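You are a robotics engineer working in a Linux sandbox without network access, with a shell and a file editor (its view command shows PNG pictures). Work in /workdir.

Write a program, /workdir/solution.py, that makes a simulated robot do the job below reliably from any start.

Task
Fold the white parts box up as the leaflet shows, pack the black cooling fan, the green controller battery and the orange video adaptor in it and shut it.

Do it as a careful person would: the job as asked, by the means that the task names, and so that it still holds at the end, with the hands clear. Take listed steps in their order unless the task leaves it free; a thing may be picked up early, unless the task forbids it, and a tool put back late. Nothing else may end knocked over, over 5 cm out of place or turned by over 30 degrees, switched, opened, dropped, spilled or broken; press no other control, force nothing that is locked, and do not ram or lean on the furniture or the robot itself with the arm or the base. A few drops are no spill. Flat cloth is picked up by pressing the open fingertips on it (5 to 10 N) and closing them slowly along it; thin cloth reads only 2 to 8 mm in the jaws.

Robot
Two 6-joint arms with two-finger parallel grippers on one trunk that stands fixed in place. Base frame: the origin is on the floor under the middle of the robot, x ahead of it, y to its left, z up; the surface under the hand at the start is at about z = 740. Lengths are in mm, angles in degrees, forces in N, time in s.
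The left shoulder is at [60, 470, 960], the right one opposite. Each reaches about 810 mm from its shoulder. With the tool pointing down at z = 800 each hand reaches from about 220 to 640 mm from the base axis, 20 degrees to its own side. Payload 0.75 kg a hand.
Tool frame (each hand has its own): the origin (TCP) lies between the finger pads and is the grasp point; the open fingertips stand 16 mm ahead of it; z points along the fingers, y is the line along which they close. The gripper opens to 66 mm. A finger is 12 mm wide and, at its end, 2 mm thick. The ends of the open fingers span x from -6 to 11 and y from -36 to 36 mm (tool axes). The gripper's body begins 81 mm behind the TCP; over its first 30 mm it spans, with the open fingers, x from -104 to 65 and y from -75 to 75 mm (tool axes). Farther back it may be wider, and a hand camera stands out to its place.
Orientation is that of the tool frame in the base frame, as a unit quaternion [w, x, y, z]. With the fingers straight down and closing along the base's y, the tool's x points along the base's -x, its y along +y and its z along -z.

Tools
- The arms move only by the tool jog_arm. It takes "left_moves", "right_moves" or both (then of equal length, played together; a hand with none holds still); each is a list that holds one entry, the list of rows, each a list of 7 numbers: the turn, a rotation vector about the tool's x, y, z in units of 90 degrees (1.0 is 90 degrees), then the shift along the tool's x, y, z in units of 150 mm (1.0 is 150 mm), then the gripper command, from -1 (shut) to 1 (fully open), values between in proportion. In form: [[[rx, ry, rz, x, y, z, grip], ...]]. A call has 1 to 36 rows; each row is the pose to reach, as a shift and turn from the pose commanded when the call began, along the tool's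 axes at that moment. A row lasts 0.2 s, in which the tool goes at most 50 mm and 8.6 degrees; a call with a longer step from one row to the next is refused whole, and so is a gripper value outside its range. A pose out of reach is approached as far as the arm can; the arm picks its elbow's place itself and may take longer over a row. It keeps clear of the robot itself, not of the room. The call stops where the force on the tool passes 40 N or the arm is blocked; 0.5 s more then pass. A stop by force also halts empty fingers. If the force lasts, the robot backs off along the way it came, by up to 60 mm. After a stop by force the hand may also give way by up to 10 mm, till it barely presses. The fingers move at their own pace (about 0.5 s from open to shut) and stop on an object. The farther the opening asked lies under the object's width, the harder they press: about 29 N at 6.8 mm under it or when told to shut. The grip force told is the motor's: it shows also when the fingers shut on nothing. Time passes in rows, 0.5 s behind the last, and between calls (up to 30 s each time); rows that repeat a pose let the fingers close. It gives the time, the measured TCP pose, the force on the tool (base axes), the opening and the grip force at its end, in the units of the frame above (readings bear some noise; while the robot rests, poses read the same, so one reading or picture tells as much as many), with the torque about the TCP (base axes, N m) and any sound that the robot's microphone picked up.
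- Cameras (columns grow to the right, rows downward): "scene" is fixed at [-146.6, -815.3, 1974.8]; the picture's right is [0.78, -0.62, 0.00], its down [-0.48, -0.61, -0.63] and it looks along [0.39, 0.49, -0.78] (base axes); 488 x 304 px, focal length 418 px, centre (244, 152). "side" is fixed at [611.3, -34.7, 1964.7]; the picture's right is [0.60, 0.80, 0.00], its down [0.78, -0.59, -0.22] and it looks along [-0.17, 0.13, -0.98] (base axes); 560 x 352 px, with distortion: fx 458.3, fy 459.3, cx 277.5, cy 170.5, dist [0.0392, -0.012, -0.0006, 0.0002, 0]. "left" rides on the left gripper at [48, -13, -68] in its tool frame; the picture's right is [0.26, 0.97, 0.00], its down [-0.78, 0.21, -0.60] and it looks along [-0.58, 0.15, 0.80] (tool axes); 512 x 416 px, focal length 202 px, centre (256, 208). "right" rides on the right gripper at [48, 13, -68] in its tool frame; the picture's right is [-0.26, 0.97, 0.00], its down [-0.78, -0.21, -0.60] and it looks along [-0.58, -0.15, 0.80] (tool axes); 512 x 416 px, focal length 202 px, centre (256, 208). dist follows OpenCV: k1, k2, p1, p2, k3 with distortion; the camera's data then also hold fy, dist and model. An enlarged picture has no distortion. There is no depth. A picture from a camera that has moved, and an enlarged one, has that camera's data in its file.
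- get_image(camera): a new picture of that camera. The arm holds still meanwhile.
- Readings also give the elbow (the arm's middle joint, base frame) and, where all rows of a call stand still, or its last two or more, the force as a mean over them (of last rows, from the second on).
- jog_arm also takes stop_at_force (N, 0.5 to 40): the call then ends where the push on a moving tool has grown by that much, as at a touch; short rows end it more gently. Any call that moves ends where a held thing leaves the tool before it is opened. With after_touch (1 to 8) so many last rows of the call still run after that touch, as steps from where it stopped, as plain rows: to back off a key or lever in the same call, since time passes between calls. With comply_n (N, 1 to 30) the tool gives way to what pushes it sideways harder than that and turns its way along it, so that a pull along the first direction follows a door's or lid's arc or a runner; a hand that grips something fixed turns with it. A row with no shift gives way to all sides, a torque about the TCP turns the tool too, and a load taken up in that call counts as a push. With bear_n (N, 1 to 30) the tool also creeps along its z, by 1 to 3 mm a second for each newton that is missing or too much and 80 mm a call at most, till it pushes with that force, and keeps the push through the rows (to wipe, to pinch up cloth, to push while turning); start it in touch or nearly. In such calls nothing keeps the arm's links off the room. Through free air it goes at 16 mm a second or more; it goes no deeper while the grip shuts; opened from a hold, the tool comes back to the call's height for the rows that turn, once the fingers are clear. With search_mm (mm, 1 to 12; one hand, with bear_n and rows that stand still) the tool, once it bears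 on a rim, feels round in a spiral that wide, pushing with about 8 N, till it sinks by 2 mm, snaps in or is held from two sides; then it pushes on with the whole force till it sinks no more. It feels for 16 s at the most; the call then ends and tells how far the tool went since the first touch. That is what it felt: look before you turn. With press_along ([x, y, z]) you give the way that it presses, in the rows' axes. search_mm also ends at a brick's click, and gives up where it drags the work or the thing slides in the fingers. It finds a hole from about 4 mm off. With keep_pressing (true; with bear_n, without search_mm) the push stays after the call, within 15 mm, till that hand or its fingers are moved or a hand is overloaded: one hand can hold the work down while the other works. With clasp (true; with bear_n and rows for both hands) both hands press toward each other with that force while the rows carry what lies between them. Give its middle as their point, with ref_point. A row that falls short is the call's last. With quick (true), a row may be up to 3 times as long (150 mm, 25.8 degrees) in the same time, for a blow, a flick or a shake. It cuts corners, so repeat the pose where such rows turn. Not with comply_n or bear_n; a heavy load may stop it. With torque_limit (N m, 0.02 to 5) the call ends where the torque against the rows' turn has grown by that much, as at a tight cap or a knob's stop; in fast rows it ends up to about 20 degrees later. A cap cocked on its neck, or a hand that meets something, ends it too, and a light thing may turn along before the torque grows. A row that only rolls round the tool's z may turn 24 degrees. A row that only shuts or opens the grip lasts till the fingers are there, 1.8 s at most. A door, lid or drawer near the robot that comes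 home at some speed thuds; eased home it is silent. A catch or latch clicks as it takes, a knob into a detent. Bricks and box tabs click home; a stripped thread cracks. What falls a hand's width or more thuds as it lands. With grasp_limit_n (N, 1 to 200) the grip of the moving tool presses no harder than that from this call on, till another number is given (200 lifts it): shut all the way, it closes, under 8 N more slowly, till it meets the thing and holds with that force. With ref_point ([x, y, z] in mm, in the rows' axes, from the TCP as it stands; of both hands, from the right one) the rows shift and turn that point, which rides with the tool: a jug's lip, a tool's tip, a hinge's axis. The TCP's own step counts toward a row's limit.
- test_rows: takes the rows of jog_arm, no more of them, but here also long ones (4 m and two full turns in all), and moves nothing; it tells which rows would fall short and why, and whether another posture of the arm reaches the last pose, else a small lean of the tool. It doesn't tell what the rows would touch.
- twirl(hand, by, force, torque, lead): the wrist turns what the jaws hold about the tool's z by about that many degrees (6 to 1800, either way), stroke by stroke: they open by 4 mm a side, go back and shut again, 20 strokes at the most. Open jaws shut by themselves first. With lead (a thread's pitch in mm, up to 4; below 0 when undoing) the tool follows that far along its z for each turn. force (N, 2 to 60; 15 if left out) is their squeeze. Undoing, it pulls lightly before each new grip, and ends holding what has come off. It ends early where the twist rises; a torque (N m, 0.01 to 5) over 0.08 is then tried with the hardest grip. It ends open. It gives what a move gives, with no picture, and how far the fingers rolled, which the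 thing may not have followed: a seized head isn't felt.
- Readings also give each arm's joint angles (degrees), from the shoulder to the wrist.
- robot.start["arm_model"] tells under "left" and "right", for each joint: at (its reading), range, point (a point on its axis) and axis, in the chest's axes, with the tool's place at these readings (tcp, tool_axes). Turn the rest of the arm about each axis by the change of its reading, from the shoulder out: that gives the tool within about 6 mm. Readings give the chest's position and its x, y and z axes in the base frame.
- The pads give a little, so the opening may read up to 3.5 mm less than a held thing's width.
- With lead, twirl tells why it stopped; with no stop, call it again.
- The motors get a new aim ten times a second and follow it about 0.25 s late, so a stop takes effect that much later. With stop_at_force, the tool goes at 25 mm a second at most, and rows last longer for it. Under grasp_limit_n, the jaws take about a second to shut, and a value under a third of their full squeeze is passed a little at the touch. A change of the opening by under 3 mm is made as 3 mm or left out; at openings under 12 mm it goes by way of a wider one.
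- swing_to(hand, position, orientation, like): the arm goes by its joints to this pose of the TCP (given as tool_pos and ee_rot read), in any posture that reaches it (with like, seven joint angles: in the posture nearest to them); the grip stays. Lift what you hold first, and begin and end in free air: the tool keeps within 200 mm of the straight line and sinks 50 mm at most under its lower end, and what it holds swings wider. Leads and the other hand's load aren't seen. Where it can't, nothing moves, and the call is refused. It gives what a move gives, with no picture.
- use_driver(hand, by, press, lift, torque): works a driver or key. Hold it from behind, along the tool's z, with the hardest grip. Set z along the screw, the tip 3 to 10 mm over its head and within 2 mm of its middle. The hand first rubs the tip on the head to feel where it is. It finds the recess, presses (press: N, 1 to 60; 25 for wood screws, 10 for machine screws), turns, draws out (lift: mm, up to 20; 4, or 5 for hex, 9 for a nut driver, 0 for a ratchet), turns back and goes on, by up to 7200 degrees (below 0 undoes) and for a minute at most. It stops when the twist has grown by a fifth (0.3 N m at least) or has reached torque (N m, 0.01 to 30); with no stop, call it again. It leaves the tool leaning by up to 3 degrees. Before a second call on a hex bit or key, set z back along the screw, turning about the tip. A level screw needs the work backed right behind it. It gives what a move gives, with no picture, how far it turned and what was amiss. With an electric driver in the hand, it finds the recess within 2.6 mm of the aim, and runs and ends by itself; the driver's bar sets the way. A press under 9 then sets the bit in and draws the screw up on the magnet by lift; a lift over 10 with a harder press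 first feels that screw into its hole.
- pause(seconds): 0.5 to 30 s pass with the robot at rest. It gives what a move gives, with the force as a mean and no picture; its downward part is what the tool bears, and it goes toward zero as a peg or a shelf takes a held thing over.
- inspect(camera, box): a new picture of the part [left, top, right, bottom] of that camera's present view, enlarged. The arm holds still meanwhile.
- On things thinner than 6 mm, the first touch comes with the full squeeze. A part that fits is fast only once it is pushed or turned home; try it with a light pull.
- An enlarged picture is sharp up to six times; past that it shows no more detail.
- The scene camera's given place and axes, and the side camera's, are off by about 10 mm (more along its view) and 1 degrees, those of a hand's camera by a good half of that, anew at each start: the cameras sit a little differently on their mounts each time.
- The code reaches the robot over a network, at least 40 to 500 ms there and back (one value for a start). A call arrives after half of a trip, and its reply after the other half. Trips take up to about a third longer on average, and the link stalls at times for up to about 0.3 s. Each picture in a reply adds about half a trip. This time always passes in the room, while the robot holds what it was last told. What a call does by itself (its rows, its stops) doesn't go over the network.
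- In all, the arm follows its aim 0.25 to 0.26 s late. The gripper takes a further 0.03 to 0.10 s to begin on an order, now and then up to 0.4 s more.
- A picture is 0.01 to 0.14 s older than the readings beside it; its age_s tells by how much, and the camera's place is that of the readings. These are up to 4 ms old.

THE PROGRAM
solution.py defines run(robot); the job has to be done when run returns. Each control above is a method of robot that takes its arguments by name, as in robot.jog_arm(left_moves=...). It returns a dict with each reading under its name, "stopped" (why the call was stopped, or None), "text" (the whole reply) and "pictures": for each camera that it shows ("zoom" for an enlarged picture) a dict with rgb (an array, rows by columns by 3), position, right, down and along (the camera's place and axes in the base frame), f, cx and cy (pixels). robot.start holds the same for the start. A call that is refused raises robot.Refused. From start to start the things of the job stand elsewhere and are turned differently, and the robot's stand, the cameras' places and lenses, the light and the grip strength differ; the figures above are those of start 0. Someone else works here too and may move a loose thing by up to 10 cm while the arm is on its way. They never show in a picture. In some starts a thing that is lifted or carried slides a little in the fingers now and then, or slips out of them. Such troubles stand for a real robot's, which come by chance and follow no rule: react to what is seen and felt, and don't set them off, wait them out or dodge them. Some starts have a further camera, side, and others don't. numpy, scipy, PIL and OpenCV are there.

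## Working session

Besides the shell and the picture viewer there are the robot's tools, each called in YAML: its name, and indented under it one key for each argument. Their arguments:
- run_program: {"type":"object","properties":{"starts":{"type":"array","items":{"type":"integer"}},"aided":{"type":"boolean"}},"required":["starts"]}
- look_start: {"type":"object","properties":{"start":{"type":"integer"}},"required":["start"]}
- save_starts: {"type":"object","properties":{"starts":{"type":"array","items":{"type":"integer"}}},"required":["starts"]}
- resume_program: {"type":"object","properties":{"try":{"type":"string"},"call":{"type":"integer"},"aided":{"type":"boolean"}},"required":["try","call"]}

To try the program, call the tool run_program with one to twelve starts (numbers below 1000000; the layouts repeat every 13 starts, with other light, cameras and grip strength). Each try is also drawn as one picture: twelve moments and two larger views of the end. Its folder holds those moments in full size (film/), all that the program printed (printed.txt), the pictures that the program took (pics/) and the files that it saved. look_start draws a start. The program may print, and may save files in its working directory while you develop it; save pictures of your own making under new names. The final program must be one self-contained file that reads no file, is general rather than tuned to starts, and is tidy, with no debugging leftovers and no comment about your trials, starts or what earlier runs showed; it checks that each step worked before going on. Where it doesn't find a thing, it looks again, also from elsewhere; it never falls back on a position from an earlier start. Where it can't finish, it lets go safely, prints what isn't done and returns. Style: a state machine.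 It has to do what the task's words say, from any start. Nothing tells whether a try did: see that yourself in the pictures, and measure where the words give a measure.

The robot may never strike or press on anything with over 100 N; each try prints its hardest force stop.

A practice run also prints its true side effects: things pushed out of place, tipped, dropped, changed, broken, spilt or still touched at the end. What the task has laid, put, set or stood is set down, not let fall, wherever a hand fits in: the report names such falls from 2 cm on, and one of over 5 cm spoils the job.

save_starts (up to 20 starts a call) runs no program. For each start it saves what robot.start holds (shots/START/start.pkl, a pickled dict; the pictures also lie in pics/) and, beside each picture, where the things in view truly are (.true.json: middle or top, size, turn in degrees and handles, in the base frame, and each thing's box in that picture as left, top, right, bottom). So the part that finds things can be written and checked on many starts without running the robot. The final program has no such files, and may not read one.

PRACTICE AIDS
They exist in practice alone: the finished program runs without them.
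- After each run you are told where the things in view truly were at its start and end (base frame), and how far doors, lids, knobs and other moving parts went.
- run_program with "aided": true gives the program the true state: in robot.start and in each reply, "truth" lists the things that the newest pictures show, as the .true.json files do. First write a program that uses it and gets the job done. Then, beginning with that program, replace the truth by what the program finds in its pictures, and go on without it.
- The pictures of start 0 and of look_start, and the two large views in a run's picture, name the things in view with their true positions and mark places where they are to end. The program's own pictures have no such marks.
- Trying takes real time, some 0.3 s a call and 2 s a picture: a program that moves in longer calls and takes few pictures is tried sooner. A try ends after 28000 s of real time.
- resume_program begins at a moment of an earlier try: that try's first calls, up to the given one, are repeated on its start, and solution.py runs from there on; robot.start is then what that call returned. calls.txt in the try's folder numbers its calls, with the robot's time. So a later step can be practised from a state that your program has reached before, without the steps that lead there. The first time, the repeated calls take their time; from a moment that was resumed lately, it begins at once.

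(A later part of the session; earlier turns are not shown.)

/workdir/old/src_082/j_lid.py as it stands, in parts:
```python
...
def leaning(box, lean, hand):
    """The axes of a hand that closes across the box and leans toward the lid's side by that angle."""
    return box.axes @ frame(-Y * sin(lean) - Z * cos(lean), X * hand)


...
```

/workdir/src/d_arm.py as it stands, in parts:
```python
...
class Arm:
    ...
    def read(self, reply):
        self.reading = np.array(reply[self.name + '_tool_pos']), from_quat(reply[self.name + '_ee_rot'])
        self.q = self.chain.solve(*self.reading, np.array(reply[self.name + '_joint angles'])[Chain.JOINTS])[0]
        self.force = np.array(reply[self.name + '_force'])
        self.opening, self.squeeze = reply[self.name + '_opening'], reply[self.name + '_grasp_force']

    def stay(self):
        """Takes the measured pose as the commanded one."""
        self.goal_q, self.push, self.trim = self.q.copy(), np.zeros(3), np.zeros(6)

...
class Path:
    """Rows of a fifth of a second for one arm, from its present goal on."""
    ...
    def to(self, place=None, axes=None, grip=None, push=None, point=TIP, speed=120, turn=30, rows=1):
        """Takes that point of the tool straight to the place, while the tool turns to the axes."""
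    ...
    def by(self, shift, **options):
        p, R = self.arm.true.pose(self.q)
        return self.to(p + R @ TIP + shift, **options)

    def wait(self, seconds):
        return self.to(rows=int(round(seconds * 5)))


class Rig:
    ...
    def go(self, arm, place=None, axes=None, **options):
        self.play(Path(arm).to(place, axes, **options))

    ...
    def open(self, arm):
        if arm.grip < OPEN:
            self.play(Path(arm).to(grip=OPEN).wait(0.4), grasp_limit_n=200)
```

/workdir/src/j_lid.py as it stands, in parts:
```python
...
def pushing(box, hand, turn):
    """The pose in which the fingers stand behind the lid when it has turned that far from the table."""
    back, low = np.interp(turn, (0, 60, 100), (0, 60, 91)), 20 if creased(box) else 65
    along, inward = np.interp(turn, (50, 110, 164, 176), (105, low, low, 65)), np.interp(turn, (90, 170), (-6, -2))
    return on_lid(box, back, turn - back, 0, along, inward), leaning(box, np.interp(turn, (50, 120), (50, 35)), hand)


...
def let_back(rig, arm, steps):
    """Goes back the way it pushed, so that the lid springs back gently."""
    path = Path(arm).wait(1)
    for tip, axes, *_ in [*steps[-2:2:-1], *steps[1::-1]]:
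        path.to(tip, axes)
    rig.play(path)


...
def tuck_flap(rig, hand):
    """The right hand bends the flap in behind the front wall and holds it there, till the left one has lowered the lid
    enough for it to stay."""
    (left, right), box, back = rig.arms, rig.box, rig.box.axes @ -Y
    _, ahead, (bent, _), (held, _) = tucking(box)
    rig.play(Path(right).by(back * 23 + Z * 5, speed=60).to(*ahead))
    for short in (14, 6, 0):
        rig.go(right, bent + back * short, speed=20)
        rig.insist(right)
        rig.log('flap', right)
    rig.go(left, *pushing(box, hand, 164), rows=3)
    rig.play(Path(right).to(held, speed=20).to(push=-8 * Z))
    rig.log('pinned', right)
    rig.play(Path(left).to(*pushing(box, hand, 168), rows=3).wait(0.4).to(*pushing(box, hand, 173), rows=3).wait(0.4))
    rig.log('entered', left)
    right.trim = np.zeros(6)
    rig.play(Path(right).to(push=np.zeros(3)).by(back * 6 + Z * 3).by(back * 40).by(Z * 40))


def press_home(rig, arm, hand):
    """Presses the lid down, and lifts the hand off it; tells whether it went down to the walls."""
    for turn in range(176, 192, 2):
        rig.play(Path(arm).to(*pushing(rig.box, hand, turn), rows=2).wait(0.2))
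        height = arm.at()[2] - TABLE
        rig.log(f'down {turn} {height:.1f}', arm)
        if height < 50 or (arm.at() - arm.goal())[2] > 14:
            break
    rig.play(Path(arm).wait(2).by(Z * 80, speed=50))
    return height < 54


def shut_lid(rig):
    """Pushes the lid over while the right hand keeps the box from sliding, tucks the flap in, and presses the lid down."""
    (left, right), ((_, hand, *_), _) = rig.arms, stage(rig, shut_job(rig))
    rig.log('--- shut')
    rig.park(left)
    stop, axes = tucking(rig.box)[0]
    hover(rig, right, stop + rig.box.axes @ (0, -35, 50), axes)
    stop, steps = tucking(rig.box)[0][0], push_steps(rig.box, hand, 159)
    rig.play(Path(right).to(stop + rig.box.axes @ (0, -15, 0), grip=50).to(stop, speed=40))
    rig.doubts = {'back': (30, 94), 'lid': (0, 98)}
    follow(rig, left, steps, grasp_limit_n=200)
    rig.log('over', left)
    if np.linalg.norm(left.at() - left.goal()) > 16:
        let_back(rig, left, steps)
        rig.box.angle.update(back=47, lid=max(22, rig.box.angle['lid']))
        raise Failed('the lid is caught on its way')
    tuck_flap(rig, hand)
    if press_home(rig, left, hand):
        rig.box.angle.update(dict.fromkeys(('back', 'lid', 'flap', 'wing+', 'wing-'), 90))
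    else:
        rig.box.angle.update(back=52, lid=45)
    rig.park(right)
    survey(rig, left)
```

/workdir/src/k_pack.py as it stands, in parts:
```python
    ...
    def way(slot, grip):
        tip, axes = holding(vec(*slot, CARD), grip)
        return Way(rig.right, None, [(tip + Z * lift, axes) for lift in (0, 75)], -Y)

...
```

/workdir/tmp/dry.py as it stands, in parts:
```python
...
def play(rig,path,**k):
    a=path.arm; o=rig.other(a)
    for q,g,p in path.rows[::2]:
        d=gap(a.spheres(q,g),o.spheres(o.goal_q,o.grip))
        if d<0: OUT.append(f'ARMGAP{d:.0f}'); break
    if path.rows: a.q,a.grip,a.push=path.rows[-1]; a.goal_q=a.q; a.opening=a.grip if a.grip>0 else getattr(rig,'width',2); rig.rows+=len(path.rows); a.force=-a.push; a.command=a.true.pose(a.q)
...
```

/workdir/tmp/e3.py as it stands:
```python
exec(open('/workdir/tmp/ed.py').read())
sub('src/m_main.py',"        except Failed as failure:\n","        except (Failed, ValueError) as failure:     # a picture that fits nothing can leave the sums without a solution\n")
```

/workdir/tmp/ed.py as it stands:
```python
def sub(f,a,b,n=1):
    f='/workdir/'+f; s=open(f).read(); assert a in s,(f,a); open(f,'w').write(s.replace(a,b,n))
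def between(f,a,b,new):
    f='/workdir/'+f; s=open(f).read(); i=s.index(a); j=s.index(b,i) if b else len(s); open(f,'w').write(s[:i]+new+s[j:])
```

```bash
cd /workdir && cat > tmp/e105.py <<'EOF'
exec(open('tmp/ed.py').read())
f='src/j_lid.py'
sub(f,"np.interp(turn, (50, 110, 164, 176), (105, low, low, 65))","np.interp(turn, (50, 110, 143, 159), (105, low, low, 65))")
sub(f,'''    """The right hand bends the flap in behind the front wall and holds it there, till the left one has lowered the lid
    enough for it to stay."""''','''    """The right hand bends the flap in behind the front wall and holds it there, till the left one has lowered the lid
    enough for it to stay. The lid's edge moves forward as it comes down, so the right hand leans out of its way."""''')
sub(f,'''    rig.play(Path(left).to(*pushing(box, hand, 168), rows=3).wait(0.4).to(*pushing(box, hand, 173), rows=3).wait(0.4))
    rig.log('entered', left)
''','''    rig.play(Path(left).to(*pushing(box, hand, 168), rows=3).wait(0.4))
    for lean, turn in ((-22, 170), (-31, 173)):
        rig.go(right, held, leaning(box, lean, 1), turn=15)
        rig.play(Path(left).to(*pushing(box, hand, turn), rows=3).wait(0.4))
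        rig.log('entered', left)
''')
sub(f,'''    """Presses the lid down, and lifts the hand off it; tells whether it went down to the walls."""''','''    """Presses the lid down; tells whether it went down to the walls."""''')
sub(f,'''    rig.play(Path(arm).wait(2).by(Z * 80, speed=50))
    return height < 54
''','''    return height < 51.5
''')
sub(f,'''    if press_home(rig, left, hand):
        rig.box.angle.update(dict.fromkeys(('back', 'lid', 'flap', 'wing+', 'wing-'), 90))
    else:
        rig.box.angle.update(back=52, lid=45)
''','''    if press_home(rig, left, hand):
        rig.play(Path(left).wait(2).by(Z * 80, speed=50))
        rig.box.angle.update(dict.fromkeys(('back', 'lid', 'flap', 'wing+', 'wing-'), 90))
    else:
        let_back(rig, left, steps)
        rig.box.angle.update(back=52, lid=52)
        rig.doubts['flap'] = (10, 100)
''')
EOF
python3 tmp/e105.py && grep -n "\.note(\|\.log(\|\.slip(" src/[a-m]_*.py | cut -c1-190; cat src/a_geom.py src/e_calib.py
```

```text
src/d_arm.py:210:            self.note('RESTATED', arm.at() - arm.goal())
src/e_calib.py:117:    rig.note('misfit', misfit, rig.left.error, rig.right.error)
src/g_fold.py:119:    rig.note('level', table, card - CARD, 'gap', gap)
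src/g_fold.py:125:        rig.log('drawn', arm); rig.slip(arm, crease)
src/g_fold.py:138:    rig.log('nudged', arm); rig.slip(arm, crease)
src/g_fold.py:159:    rig.log('released', arm)
src/g_fold.py:172:    rig.log('closed', arm)
src/g_fold.py:185:        rig.note('planned', steps[-1], 'inside', inside); rig.slip(arm, crease)
src/g_fold.py:186:        rig.log('cranked', arm)
src/g_fold.py:203:    rig.note('planned', goal, 'inside', inside, 'w', opening)
src/g_fold.py:204:    rig.log('folded', arm); rig.slip(arm, crease)
src/g_fold.py:229:        rig.note('first', first)
src/g_fold.py:230:        rig.log('folded', arm)
src/g_fold.py:244:    rig.log(f'--- {name} {arm.name} {hand} at {crease.angle:.0f}')
src/h_ears.py:49:    rig.log(f'--- {name} {arm.name} {hand} at {rig.box.angle[name]:.0f}')
src/h_ears.py:57:    rig.log('swept', arm)
src/h_ears.py:63:    rig.log('released', arm)
src/i_front.py:66:    rig.log('held', arm)
src/i_front.py:119:    rig.log('squared', arm)
src/i_front.py:143:            rig.log('jammed', arm)
src/i_front.py:145:    rig.log('pinched', arm)
src/i_front.py:156:            rig.log(f'rocked {lean}', arm)
src/i_front.py:162:    rig.log('--- roll')
src/j_lid.py:77:    rig.log(f'--- raise {lifting.how} {pushes.how}')
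src/j_lid.py:84:        rig.log('lifted', arm)
src/j_lid.py:90:        rig.log('up', arm)
src/j_lid.py:119:        rig.log('flap', right)
src/j_lid.py:122:    rig.log('pinned', right)
src/j_lid.py:127:        rig.log('entered', left)
src/j_lid.py:137:        rig.log(f'down {turn} {height:.1f}', arm)
src/j_lid.py:146:    rig.log('--- shut')
src/j_lid.py:154:    rig.log('over', left)
src/k_pack.py:93:    rig.log(f'--- carry {name} {arm.name} lean {grip.lean} skew {skew:.0f} lift {lift} to {middle[:2]}')
src/k_pack.py:96:    rig.log('taken', arm)
src/k_pack.py:100:        rig.log('carried', arm)
src/k_pack.py:103:            rig.log('down', arm)
src/m_main.py:165:            self.rig.note('MISHAP', failure)
import collections
import contextlib
import copy
import itertools
import re

import cv2
import numpy as np
from scipy.ndimage import map_coordinates
from scipy.optimize import least_squares
from scipy.spatial.transform import Rotation

# ---------------------------------------------------------------- geometry (mm, degrees, N)

X, Y, Z = np.eye(3)
TABLE = 740.0


def vec(*values):
    return np.array(values, float)


def unit(v):
    v = np.asarray(v, float)
    return v / np.linalg.norm(v, axis=-1, keepdims=True)


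def sin(angle):
    return np.sin(np.radians(angle))


def cos(angle):
    return np.cos(np.radians(angle))


def wrap(angle, period=360.0):
    return (angle + period / 2) % period - period / 2


def rot(axis, angle):
    x, y, z = unit(axis)
    k = np.array([[0, -z, y], [z, 0, -x], [-y, x, 0]])
    return np.eye(3) + sin(angle) * k + (1 - cos(angle)) * (k @ k)


def rotvec(R):
    return np.degrees(Rotation.from_matrix(R).as_rotvec())


def from_rotvec(v):
    return Rotation.from_rotvec(np.radians(v)).as_matrix()


def from_quat(q):
    return Rotation.from_quat([q[1], q[2], q[3], q[0]]).as_matrix()


def to_quat(R):
    return np.roll(Rotation.from_matrix(R).as_quat(), 1).tolist()


def orthonormal(M):
    u, _, vt = np.linalg.svd(M)
    return u @ vt


def frame(z, y):
    """The axes of a tool whose fingers point along z and close along y."""
    z = unit(z)
    y = unit(y - z * np.dot(y, z))
    return np.column_stack([np.cross(y, z), y, z])


class Failed(Exception):
    """A step did not work."""


class Stopped(Failed):
    """The robot ended a move because it met too much force."""


class Unreachable(Failed):
    """The arm cannot get there; nothing has moved."""


class Hopeless(Failed):
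    """A step has failed too often."""


class Chain:
    """Kinematics of one arm, from the robot's own model of it."""
    JOINTS = [0, 1, 3, 4, 5, 6]

    def __init__(self, model, chest):
        self.zero = np.array(model['at'], float)[self.JOINTS]
        self.range = np.array(model['range'], float)[self.JOINTS]
        self.points = np.array(model['point'])[self.JOINTS] + chest
        self.axes = unit(np.array(model['axis'])[self.JOINTS])
        self.tcp = np.array(model['tcp']) + chest
        self.tool = orthonormal(np.array(model['tool_axes']).T)
        self.offsets, self.upright = np.zeros(6), self.links(np.zeros(6))

    def corrected(self, error):
        """The arm as it truly is. error: joint offsets, shift and turn of the base, shift and turn of the tool."""
        new, turn, shoulder = copy.copy(self), from_rotvec(error[9:12]), self.points[1]
        new.zero, new.offsets = self.zero - error[:6], error[:6]
        new.points = (self.points - shoulder) @ turn.T + shoulder + error[6:9]
        new.axes = self.axes @ turn.T
        new.tcp = turn @ (self.tcp + self.tool @ error[12:15] - shoulder) + shoulder + error[6:9]
        new.tool = turn @ self.tool @ from_rotvec(error[15:18])
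        return new

    def links(self, q):
        """The tool's pose, and the place and axis of each joint."""
        R, t, points, axes = np.eye(3), np.zeros(3), [], []
        for point, axis, angle in zip(self.points, self.axes, q - self.zero):
            points.append(R @ point + t)
            axes.append(R @ axis)
            turn = rot(axis, angle)
            t, R = t + R @ (point - turn @ point), R @ turn
        return R @ self.tcp + t, R @ self.tool, np.array(points), np.array(axes)

    def pose(self, q):
        return self.links(q)[:2]

    def solve(self, p, R, q):
        """The joint angles near q for a pose, and by how much they miss it."""
        q = np.array(q, float)
        for _ in range(40):
            here, axes_here, points, axes = self.links(q)
            miss = np.r_[p - here, 3 * rotvec(R @ axes_here.T)]
            if np.abs(miss).max() < 0.01:
                break
            J = np.vstack([np.radians(np.cross(axes, here - points).T), 3 * axes.T])
            step = np.linalg.solve(J.T @ J + 1e-3 * np.eye(6), J.T @ miss)
            q += step * min(1, 15 / np.abs(step).max())
        return q, np.abs(miss).max()

    def estimate(self, p, R, longest=np.inf):
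        """Nearly the joint angles for each of many poses, with the elbow up (nan where the wrist would be too far
        from the shoulder)."""
        tcp, tool, joints, axes = self.upright
        upper = joints[2] - joints[1]
        a, b = np.linalg.norm(upper), np.linalg.norm(joints[4] - joints[2])
        wrist = p - np.linalg.norm(tcp - joints[4]) * R[..., 2] - joints[1]
        span = np.linalg.norm(wrist, axis=-1)
        heading, lean = np.arctan2(wrist[..., 1], wrist[..., 0]), np.arccos(wrist[..., 2] / span)
        shoulder = lean - np.arccos(np.clip((a * a + span ** 2 - b * b) / (2 * a * span), -1, 1))
        shoulder -= np.arctan2(upper[0], upper[2])
        forearm = lean + np.arccos(np.clip((b * b + span ** 2 - a * a) / (2 * b * span), -1, 1))
        turn = Rotation.from_euler('ZY', np.c_[heading.ravel(), forearm.ravel()]).as_matrix()
        M = (turn.transpose(0, 2, 1) @ R.reshape(-1, 3, 3) @ tool.T).reshape(R.shape)
        q = np.stack([heading, shoulder, forearm - shoulder, np.arctan2(M[..., 1, 2], M[..., 0, 2]),
                      np.arccos(np.clip(M[..., 2, 2], -1, 1)), np.arctan2(M[..., 2, 1], -M[..., 2, 0])], -1)
        q = wrap(np.degrees(q) * np.sign(axes.sum(1)) - self.offsets)
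        return np.where(span[..., None] < min(a + b, longest), q, np.nan)

    def margin(self, q):
        return np.nan_to_num(np.minimum(q - self.range[:, 0], self.range[:, 1] - q).min(-1), nan=-90)


# ---------------------------------------------------------------- calibration on the flat blank

ERROR_SPREAD = np.r_[np.full(6, 4.0), np.full(3, 6.0), np.full(3, 0.7), np.full(3, 1.5), np.full(3, 0.4)]
VIEWS_PER_ARM = 10


def overviews(rig):
    """Pictures that may show the blank: from the fixed camera, also with the arms elsewhere, and from the hands."""
    yield View(rig.picture('scene'))
    for arm, y in ((rig.right, 50), (rig.left, 230)):
        rig.park(rig.other(arm))
        yield View(rig.picture('scene'))
        yield from visit(rig, arm, viewpoints(rig, arm, vec(440, y, TABLE), 340, 430, 30), 3)


def find_blank(rig):
    """About where the flat blank lies."""
    for view in overviews(rig):
        box = search_box(view, search_box(view, Box(440, 120, 0), 360, 180, 15)[0], 15, 6, 4)[0]
        count, share, _ = fit_camera(view, box, (5, 3, 2, 2))
        if count > 220 and share > 0.75:
            return box
    raise Failed('the flat box does not show')


def calibrate_mount(rig, arm):
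    """Learns the camera's place on the hand; tells whether the fingers showed clearly enough for it."""
    shots = []
    for grip in (OPEN / 2, OPEN):
        rig.play(Path(arm).to(grip=grip).wait(0.6))
        shots.append((rig.picture(arm.name), arm.opening))
    place, axes, share = fit_mount(shots, *arm.mount)
    if share > 0.75:
        arm.mount = place, axes
    return share > 0.75


def survey_postures(rig, arm):
    """Postures, as unlike each other as may be, from which the hand's camera sees much of the blank."""
    points, found = rig.box.edges(rig.box.at(0, 0, 1000))[0], []
    for q in viewpoints(rig, arm, rig.box.at(0, 65), 190, 380, 150, 45, 240):
        view, (tool, axes) = arm.foreseen(q), arm.true.pose(q)
        backdrop = view.ray_to(view.project(finger_outline(OPEN)[0] @ axes.T + tool), TABLE)
        found.append((np.mean(view.sample(view.usable, view.project(points), 0)) - view.axes[2, 2] / 2,
                      np.mean((backdrop[:, 0] > 260) & (backdrop[:, 1] < TABLE_END)), q))
    found = sorted(found, key=lambda entry: -entry[0])[:max(40, len(found) // 3)]
    chosen = [max(found, key=lambda entry: entry[0] + entry[1])[2]] if found else []
    while len(chosen) < min(len(found), VIEWS_PER_ARM + 4):
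        chosen.append(max((q for *_, q in found), key=lambda q: min(apart(q, other) for other in chosen)))
    return chosen


def sight_blank(view, box, roughly):
    """The camera's pose in the blank's axes and its weight in the fit, or None if the blank is not recognised."""
    fits = []
    for guess in search_box(view, box, *((110, 14, 10, 4) if roughly else (30, 4, 6, 2))):
        trial = copy.copy(view)
        trial.place, trial.axes = box.at(*guess.local(view.place)), box.axes @ guess.axes.T @ view.axes
        fits.append((*fit_camera(trial, box, (12, 12, 9, 7, 5, 3, 2, 2)), trial))
    count, share, information, view = max(fits, key=lambda fit: fit[0])
    if count < 120 or share < 0.75:
        return None
    turn = np.kron(np.eye(2), box.axes)
    spread = np.linalg.inv(turn.T @ information @ turn + 1e-6 * np.eye(6)) + np.diag(vec(.3, .3, .3, .08, .08, .08) ** 2)
    return box.local(view.place), box.axes.T @ view.axes, np.linalg.cholesky(np.linalg.inv(spread)).T


def fit_arms(rig, rough):
    """Finds both arms' errors and the blank's place from all sightings; gives each sighting's misfit."""
    def misfits(x):
        box, rows = Box(*x[:3]), []
        for arm, error in zip(rig.arms, x[3:].reshape(2, -1)):
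            chain = arm.chain.corrected(error)
            for q, place, axes, weight in arm.sightings:
                here, axes_here = arm.camera(q, chain)
                rows.append(weight @ np.r_[box.local(here) - place, rotvec(box.axes.T @ axes_here @ axes.T)])
        return np.array(rows)

    expected = np.r_[rough.middle[:2], rough.yaw, np.zeros(36)]
    spread = np.r_[30, 30, 2, ERROR_SPREAD, ERROR_SPREAD]

    def residuals(x):
        rows = misfits(x)
        return np.r_[(rows / (1 + (rows ** 2).mean(1, keepdims=True) / 9) ** 0.25).ravel(), (x - expected) / spread]

    start = np.r_[rig.box.middle[:2], rig.box.yaw, rig.left.error, rig.right.error]
    x = least_squares(residuals, start, x_scale=spread, method='lm', max_nfev=240, ftol=1e-3).x
    rig.box = Box(*x[:3])
    for arm, error in zip(rig.arms, x[3:].reshape(2, -1)):
        arm.error, arm.true = error, arm.chain.corrected(error)
    return np.sqrt((misfits(x) ** 2).mean(1))


def calibrate(rig):
    """Learns where the hands truly are, by looking at the flat blank from many sides."""
    for arm in rig.arms:
        arm.sightings, arm.error, arm.true = [], np.zeros(18), arm.chain
    rig.box = rough = find_blank(rig)
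    for arm in reversed(rig.arms):
        rig.park(rig.other(arm))
        mounted = False
        for q in survey_postures(rig, arm):
            rig.travel(arm, q)
            mounted = mounted or calibrate_mount(rig, arm)
            sighting = sight_blank(rig.view(arm), rig.box, len(arm.sightings) < 4)
            if sighting:
                arm.sightings.append((arm.q, *sighting))
                if len(arm.sightings) in (1, 2, 4, 6):
                    fit_arms(rig, rough)
            if len(arm.sightings) == VIEWS_PER_ARM:
                break
        if len(arm.sightings) < 6 or not mounted:
            raise Failed(f'the {arm.name} camera has too few views of the box')
    misfit, place = fit_arms(rig, rough), rig.box.place
    rig.far_limit = max(rig.far_limit, rig.box.spheres()[:, 0].max() + 12)
    rig.note('misfit', misfit, rig.left.error, rig.right.error)
    rig.park(rig.left)
    survey(rig, rig.right)
    if np.percentile(misfit, 80) > 2.5 or np.abs(rig.box.place - place).max() > 5:
        raise Failed('the views of the box do not agree')
```

```bash
cd /workdir && cat src/g_fold.py src/h_ears.py
```

```text
# ---------------------------------------------------------------- folding at a crease that lies on the table

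INNER, OUTER = -1, 1        # the finger toward the middle of the box, and the other one
FLARE = 0.08                # a finger's inner face leans outward by this slope
CRANK = 42.0                # the most that the hand leans over the box
DRAW = 0.25
STEEP = 32.0                # from this angle on, a flap's edge slides up a closing finger
LENGTHS = {'side+': 44.5, 'side-': 44.5, 'wing+': 37.1, 'wing-': 37.1, 'flap': 36.5,
           'front': 45.1, 'top': 6.7, 'inner': 42.6}


class Crease:
    """A crease that lies on the table, as a frame to work in: outward from it, and height. A positive tilt leans the
    hand over the box."""

    def __init__(self, box, name, hand=1, aside=0.0):
        _, crease, way, _ = PANELS[name]
        self.box, self.name, self.hand = box, name, hand
        self.angle = max(0, box.folded(name))
        self.room = 27.0 if self.angle < 50 else LENGTHS[name]      # how far inside the crease a finger pins the card
        if name == 'inner':
            self.room = 3.5 if self.angle < STEEP else 29.0
        self.out = box.axes @ (*way, 0)
        self.origin = box.at(*crease) + np.cross(Z, self.out) * aside

    def at(self, out, height):
        return self.origin + self.out * out + Z * height

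    def axes(self, tilt):
        return frame(self.out * sin(tilt) - Z * cos(tilt), self.hand * (self.out * cos(tilt) + Z * sin(tilt)))

    def finger(self, which, opening):
        return TIP + Y * self.hand * which * opening / 2

    def pose(self, which, place, tilt, opening):
        """The hand's pose that has the tip of that finger at the place."""
        return place + self.axes(tilt) @ (TIP - self.finger(which, opening)), self.axes(tilt)

    def profile(self, angle):
        """The outer face of what hangs on the crease, folded by that angle: points (outward, height)."""
        riders = {name: self.box.angle[name] for name in ('top', 'inner') if self.name == 'front'}
        start, heading, points = vec(0, CARD / 2), 0.0, []
        for name, bend in {self.name: angle, **riders}.items():
            heading += bend
            way, face = vec(cos(heading), sin(heading)), vec(sin(heading), -cos(heading)) * CARD / 2
            points += [start + face + way * length for length in np.linspace(0, LENGTHS[name], 90)]
            start = start + way * LENGTHS[name]
        return np.array(points)

    def seen_by_hand(self, angle, inside, tilt):
        """With the inner fingertip on the card so far inside the crease: for each point of the profile the opening
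        at which the outer finger meets it, and how far up that finger."""
        points = self.profile(angle) - (-inside, CARD)
        up = points @ (-sin(tilt), cos(tilt))
        return points @ (cos(tilt), sin(tilt)) - FLARE * np.maximum(up, 0), up

    def opening(self, angle, inside, tilt):
        across, up = self.seen_by_hand(angle, inside, tilt)
        return across[up >= min(0, up.max() - 1)].max()

    def rolling(self, inside, tilt, most):
        """The angles, tilts and openings by which the flap goes up without sliding on the outer finger."""
        across, up = self.seen_by_hand(self.angle, inside, tilt)
        point, tilts = across.argmax(), np.arange(tilt, most + 0.1, 0.5)
        steps = []
        for angle in np.arange(self.angle, 180, 2.0):
            seen = np.array([self.seen_by_hand(angle, inside, now) for now in tilts])[:, :, point]
            best = np.abs(seen[:, 1] - up[point]).argmin()
            steps.append((angle, tilts[best], seen[best, 0]))
            if best == len(tilts) - 1 or angle - tilts[best] > 70:
                break
        return np.array(steps)


def flap_job(rig, name):
    def poses(hand):
        crease = Crease(Box(0, 0, 0), name, hand)
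        steps = ((18, 95, 0, OPEN), (18, 0, -5, OPEN), (18, 0, CRANK / 2, OPEN), (18, 0, CRANK, 55), (27, 0, CRANK, 15))
        return in_box_axes(crease.pose(INNER, crease.at(-inside, height), *rest) for inside, height, *rest in steps)

    return [[Way(arm, hand, poses(hand)) for arm in rig.arms for hand in (1, -1)]]


def heel(tilt):
    """How high a fingertip's inner edge stands when the finger leans on the card by that tilt."""
    return Z * 2.6 * (max(tilt, 0) / 45) ** 2.6


def come_down(rig, arm, crease, out, height, tilt, opening):
    """Brings the outer fingertip down to that place from above the flap."""
    above = crease.profile(crease.angle)[:, 1].max() + 14
    rig.play(Path(arm).to(*crease.pose(OUTER, crease.at(out, above), tilt, opening), grip=opening)
             .to(*crease.pose(OUTER, crease.at(out, height), tilt, opening), speed=70))


def land_level(rig, arm, crease):
    """Sets the open fingers down, one on the card and one just over the table outside its edge, and levels them by
    touch. Gives the hand's tilt."""
    inner, outer, level = crease.finger(INNER, OPEN), crease.finger(OUTER, OPEN), -np.degrees(CARD / OPEN)
    profile = crease.profile(crease.angle)
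    out = profile[:, 0].max() + 4
    come_down(rig, arm, crease, out, 6, level - 2, OPEN)
    if crease.name == 'front':
        out = (profile[:, 0] - FLARE * profile[:, 1]).max()
        rig.go(arm, *crease.pose(OUTER, crease.at(out - 1, 6), level - 2, OPEN), rows=2)
    rig.play(Path(arm).by(-6 * Z, speed=25).to(push=-14 * Z).wait(0.2))
    table = arm.at(outer)[2] - TABLE
    rig.play(Path(arm).to(*crease.pose(OUTER, crease.at(out, table + 2.3), level + 2, OPEN), rows=3).wait(0.2))
    card = arm.at(inner)[2] - TABLE
    tilt = np.degrees((table + 0.2 - card) / OPEN)
    for _ in range(3):
        rig.play(Path(arm).to(*crease.pose(INNER, crease.at(out - OPEN, card), tilt, OPEN), rows=2))
        gap = arm.at(outer)[2] - arm.at(inner)[2] + card - table
        if abs(gap - 0.15) < 0.2:
            break
        tilt -= np.degrees((gap - 0.15) / OPEN)
    rig.note('level', table, card - CARD, 'gap', gap)
    if crease.name == 'inner':
        opening = LENGTHS['inner'] + crease.room
        tilt *= OPEN / opening
        rig.play(Path(arm).to(grip=OPEN - 8).to(*crease.pose(INNER, crease.at(-crease.room, card), tilt, opening), grip=opening,
                                                 push=-9 * Z, rows=6).wait(0.4))
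        rig.log('drawn', arm); rig.slip(arm, crease)
    return tilt


def land(rig, arm, crease):
    """Sets the hand down astride the raised flap, its inner finger on the card. The outer finger nudges the flap
    first, which lines the box up with the hand. Gives how far inside the crease the inner finger stands."""
    profile = crease.profile(crease.angle)
    edge = (profile[:, 0] - FLARE * profile[:, 1]).max() + 0.3
    opening = min(OPEN, edge + crease.room)
    come_down(rig, arm, crease, profile[:, 0].max() + 7, CARD + 3, 0, min(OPEN, opening + 20))
    rig.play(Path(arm).to(*crease.pose(OUTER, crease.at(edge - 4, CARD + 3), 0, opening), grip=opening, rows=4))
    crease.origin += crease.out * ((arm.at(crease.finger(OUTER, opening)) - crease.origin) @ crease.out - edge)
    rig.log('nudged', arm); rig.slip(arm, crease)
    rig.play(Path(arm).to(*crease.pose(OUTER, crease.at(edge, CARD), 0, opening), rows=2).to(push=-14 * Z))
    rig.play(Path(arm).by(Z * np.clip((arm.at() - arm.goal())[2], -2, 2)))
    return opening - edge


def bearing(crease, tilt, extra=0.0):
    """The push on the pinning finger. A leaning finger slips, so the hand then draws the box inward too, and the
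    table's friction holds it against the other finger."""
    return -(18 + tilt / 8 + extra) * (Z + crease.out * np.clip(tilt / 50, 0, 0.1 if crease.name == 'inner' else DRAW))


def let_go(rig, arm, crease):
    """Lets the flap spring back against the opening hand, and lifts the hand off."""
    first, tilt = arm.opening, np.degrees(np.arcsin(arm.axes[:, 2] @ crease.out))
    pin = arm.at(crease.finger(INNER, first)) - heel(tilt)
    path = Path(arm).to(grip=first).to(*crease.pose(INNER, pin + heel(tilt), tilt, first), push=-8 * Z)
    for share in np.linspace(0, 1, 7)[1:]:
        now, opening = tilt + (min(tilt, 15) - tilt) * share, first + (OPEN - first) * min(1, 1.3 * share)
        path.to(*crease.pose(INNER, pin + heel(now), now, opening), grip=opening)
    rig.play(path.by(Z * 75, push=np.zeros(3)), grasp_limit_n=200)
    rig.log('released', arm)


def scoop(rig, arm, crease, most, squeeze, seconds):
    """Lifts a flap that lies low, to that angle at most: one finger pins the card, and the other takes the flap's edge
    up by friction as the hand leans over."""
    tilt = 0.0
    if crease.angle < 9:
        tilt = land_level(rig, arm, crease)
    else:
        land(rig, arm, crease)
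    pinning = crease.finger(INNER, arm.grip)
    rig.play(Path(arm).to(push=bearing(crease, 0)).to(grip=0), grasp_limit_n=squeeze)
    rig.log('closed', arm)
    if crease.name == 'front':
        crease.box.angle['inner'] = max(crease.box.angle['inner'], 88 - crease.box.angle['top'])
    inside = arm.opening + 1 - crease.opening(crease.angle, 0, -3)
    if inside > 0:
        pin = arm.at(crease.finger(INNER, arm.opening))
        pin[2], path = arm.goal(pinning)[2], Path(arm)
        steps = crease.rolling(inside, tilt, CRANK)
        path.grip = max(0, min(crease.opening(most, inside, steps[-1, 1]) - 3, steps[-1, 2] - 5))
        for now in np.linspace(tilt, steps[-1, 1], int((steps[-1, 1] - tilt) / 4) + 2)[1:]:
            opening = np.interp(now, steps[:, 1], steps[:, 2])
            path.to(*crease.pose(INNER, pin + heel(now), now, opening), push=bearing(crease, now))
        rig.play(path.wait(seconds))
        rig.note('planned', steps[-1], 'inside', inside); rig.slip(arm, crease)
        rig.log('cranked', arm)
    let_go(rig, arm, crease)


def fold_over(rig, arm, crease, extra, goal, most, seconds):
    """Folds a flap that stands well off the table on to the goal: one finger pins the card, with that extra force, and
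    the other closes on the flap while the hand leans over, to that tilt at most. It leans early, so that it pushes far
    from the crease."""
    inside = land(rig, arm, crease)
    pin, path = arm.goal(crease.finger(INNER, arm.grip)), Path(arm).to(push=bearing(crease, 0))
    for angle in np.linspace(crease.angle, goal, int((goal - crease.angle) / 5) + 4):
        tilt = np.interp(angle - min(goal, most + 78), (-55, 0), (0, most))
        opening = crease.opening(angle, inside, tilt)
        path.to(*crease.pose(INNER, pin + heel(tilt), tilt, opening), grip=opening - 1.5,
                push=bearing(crease, tilt, extra * min(1, 0.4 + tilt / most)))
    with contextlib.suppress(Stopped):
        rig.play(path.wait(0.6))
    rig.note('planned', goal, 'inside', inside, 'w', opening)
    rig.log('folded', arm); rig.slip(arm, crease)
    rig.pause(seconds)
    let_go(rig, arm, crease)


def fold_top(rig, arm, crease, extra):
    """Folds the stiff crease of the wall's narrow top: one finger pins the front wall, with that extra force, and
    the other presses on the foot of the raised inner wall and takes it up and over by friction, stroke by stroke."""
    inside = land(rig, arm, crease)
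    pin, path = arm.goal(crease.finger(INNER, arm.grip)), Path(arm).to(push=-(26 + extra) * (Z + 0.1 * crease.out))
    for opening in np.linspace(arm.grip, inside + 3, 8)[1:]:
        path.to(*crease.pose(INNER, pin, -2.5, opening), grip=opening)
    rig.play(path.to(grip=inside - 7).wait(0.8), grasp_limit_n=10)
    first = arm.opening
    pin[:2] = arm.at(crease.finger(INNER, first))[:2]
    for stroke, squeeze in enumerate(vec(13, 16, 16) + 0.6 * extra):
        if stroke:
            path = Path(arm).to(*crease.pose(INNER, pin + heel(tilt), tilt, first + 1), grip=first + 1, rows=3)
            rig.play(path.to(*crease.pose(INNER, pin, -2, first + 1), rows=2))
        for rise in (-1, 1, 3, 5, 6.5, 7):
            opening = max(arm.opening - 1, 12)
            tilt = np.degrees(np.arcsin(rise / opening))
            rig.play(Path(arm).to(*crease.pose(INNER, pin + heel(tilt), tilt, opening), grip=first - 15.5, rows=2),
                     grasp_limit_n=float(squeeze))
        rig.pause(1)
        rig.note('first', first)
        rig.log('folded', arm)
        if stroke and arm.opening < first - 10.5:
            break
    let_go(rig, arm, crease)


def fold_flap(rig, name, goal, lean, later, earlier):
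    """One stroke toward folding a flap so far that it rests where it should; tells whether it went to the goal.
    earlier: its angles before the earlier strokes. Each stroke pins harder, and one that is stuck is scooped anew."""
    (arm, hand, *_), = stage(rig, flap_job(rig, name), later)
    rig.park(rig.other(arm))
    crease = Crease(rig.box, name, hand)
    hover(rig, arm, crease.at(10, 95), crease.axes(0))
    crease = Crease(rig.box.placed(*rig.box.place), name, hand)
    rig.log(f'--- {name} {arm.name} {hand} at {crease.angle:.0f}')
    stuck = name != 'inner' and len(earlier) in (3, 5, 7) and crease.angle < min(earlier[-2] + 4, 47)
    low = crease.angle < STEEP or stuck
    whole = not low and crease.angle >= (50 if goal > 110 and name != 'inner' else STEEP)
    highest = 0.66 * goal + 6 if whole else 76
    rig.doubts = {name: (max(0, crease.angle - 20), highest)}
    if name == 'front':
        rig.doubts['inner'] = rig.box.folded('inner') + vec(-8, 10)
    if low:
        scoop(rig, arm, crease, *((180, 11, 1) if crease.angle < 9 else (80 if name == 'inner' else max(goal, 108), 8, 4)))
    elif name == 'inner':
        fold_top(rig, arm, crease, 4 * (crease.angle > 50))
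    else:
        fold_over(rig, arm, crease, 4 * min(len(earlier), 3), *((goal, lean, 2) if whole else (105, 24, 1)))
    if name == 'inner':
        rig.box.angle['top'] = 58.0 if whole else crease.angle / 7
    rig.box.fold(name, crease.angle + 20 if low else highest - 18)
    survey(rig, arm)
    return whole


# ---------------------------------------------------------------- the ears

def finger_corners(side, heights):
    """The corners of one finger's cross-sections, from its tip, in the tool's axes."""
    return np.array([(x, side * y, -s) for s in heights
                     for x in (-5.2 - 0.324 * s, 5 + 0.213 * s) for y in (FLARE * s, 2 + 0.414 * s)])


def ear_steps(box, name, hand, goal):
    """The hand's poses and openings that sweep an ear in with one finger while the other pins the card; the first
    keeps well off the ear. The hand leans at first, so that the fingertip pushes, low and far from the crease."""
    side, (u, v), box = PANELS[name][0], np.sign(PANELS[name][1]), box.placed(*box.middle[:2], box.yaw)
    pin, leaning, steps = box.at(30 * u, 101 * v, CARD), box.angle[side], []
    corners, angles = finger_corners(hand, (0, 18, 36)), np.linspace(box.angle[name], goal, int((goal - box.angle[name]) / 7) + 2)
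    for angle, off in [(angles[0], 11), *((angle, 0) for angle in angles)]:
        box.angle[name], box.angle[side] = angle, leaning if off else np.interp(angle, (0, 40), (leaning, 88))
        R, t = box.frames()[name]
        outward, lean = unit(R[:, 2] * (-1, -1, 0)), np.interp(angle, (30, 110), (20, 0))
        along = 73.2 + np.interp(angle, (0, 60, 135), (38, 30, 33))
        face = tip = (R @ (92 * u, along * v, 0) + t) * (1, 1, 0) + Z * (pin[2] + 3)
        for _ in range(3):
            across = unit(tip - pin)
            axes = rot(across, -lean * u * v) @ frame(across * across[2] - Z, across * hand)
            sunk = ((face + corners @ axes.T - t) @ R[:, 2]).max()
            tip = face + outward * (off + sunk / -(outward @ R[:, 2]))
        opening = min(np.linalg.norm(tip - pin), OPEN)
        middle = tip - across * opening / 2 if off else pin + across * opening / 2
        steps.append((middle + Z * 5 * sin(lean), axes, opening))
    return steps


def ear_job(rig, name):
    def poses(hand):
        steps = ear_steps(rig.box.placed(0, 0, 0), name, hand, 150)
        return in_box_axes((tip + Z * lift, axes) for (tip, axes, _), lift in
                           ((steps[0], 80), (steps[0], 0), (steps[1], 0), (steps[len(steps) // 2], 0), (steps[-1], 0), (steps[-1], 60)))

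    return [[Way(arm, hand, poses(hand)) for arm in rig.arms for hand in (1, -1)]]


def tuck_ear(rig, name, goal, later):
    """Folds an ear in so far that it rests where it should."""
    (arm, hand, *_), = stage(rig, ear_job(rig, name), later)
    rig.park(rig.other(arm))
    tip, axes, _ = ear_steps(rig.box, name, hand, goal)[0]
    hover(rig, arm, tip + Z * 80, axes)
    rig.log(f'--- {name} {arm.name} {hand} at {rig.box.angle[name]:.0f}')
    (aside, turned, wide), (tip, axes, opening), *steps = ear_steps(rig.box, name, hand, goal)
    rig.doubts = {PANELS[name][0]: (58, 92), name: (max(-10, rig.box.angle[name] - 10), 100)}
    path = Path(arm).to(aside + Z * 55, turned, grip=wide).wait(0.2).to(aside + Z * 8, speed=70)
    path.to(tip + Z * 5, axes, grip=opening + 2, rows=3).to(tip, speed=25).to(push=-17 * Z)
    for tip, axes, opening in steps:
        path.to(tip, axes, grip=opening)
    rig.play(path.wait(0.4))
    rig.log('swept', arm)
    rig.pause(2)
    path = Path(arm)
    for tip, axes, opening in reversed(steps[len(steps) * 2 // 5:-1]):
        path.to(tip, axes, grip=opening)
    rig.play(path.by(Z * 60, push=np.zeros(3)))
    rig.log('released', arm)
    rig.box.fold(name, 0.66 * (goal - 26))
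    survey(rig, arm)
```

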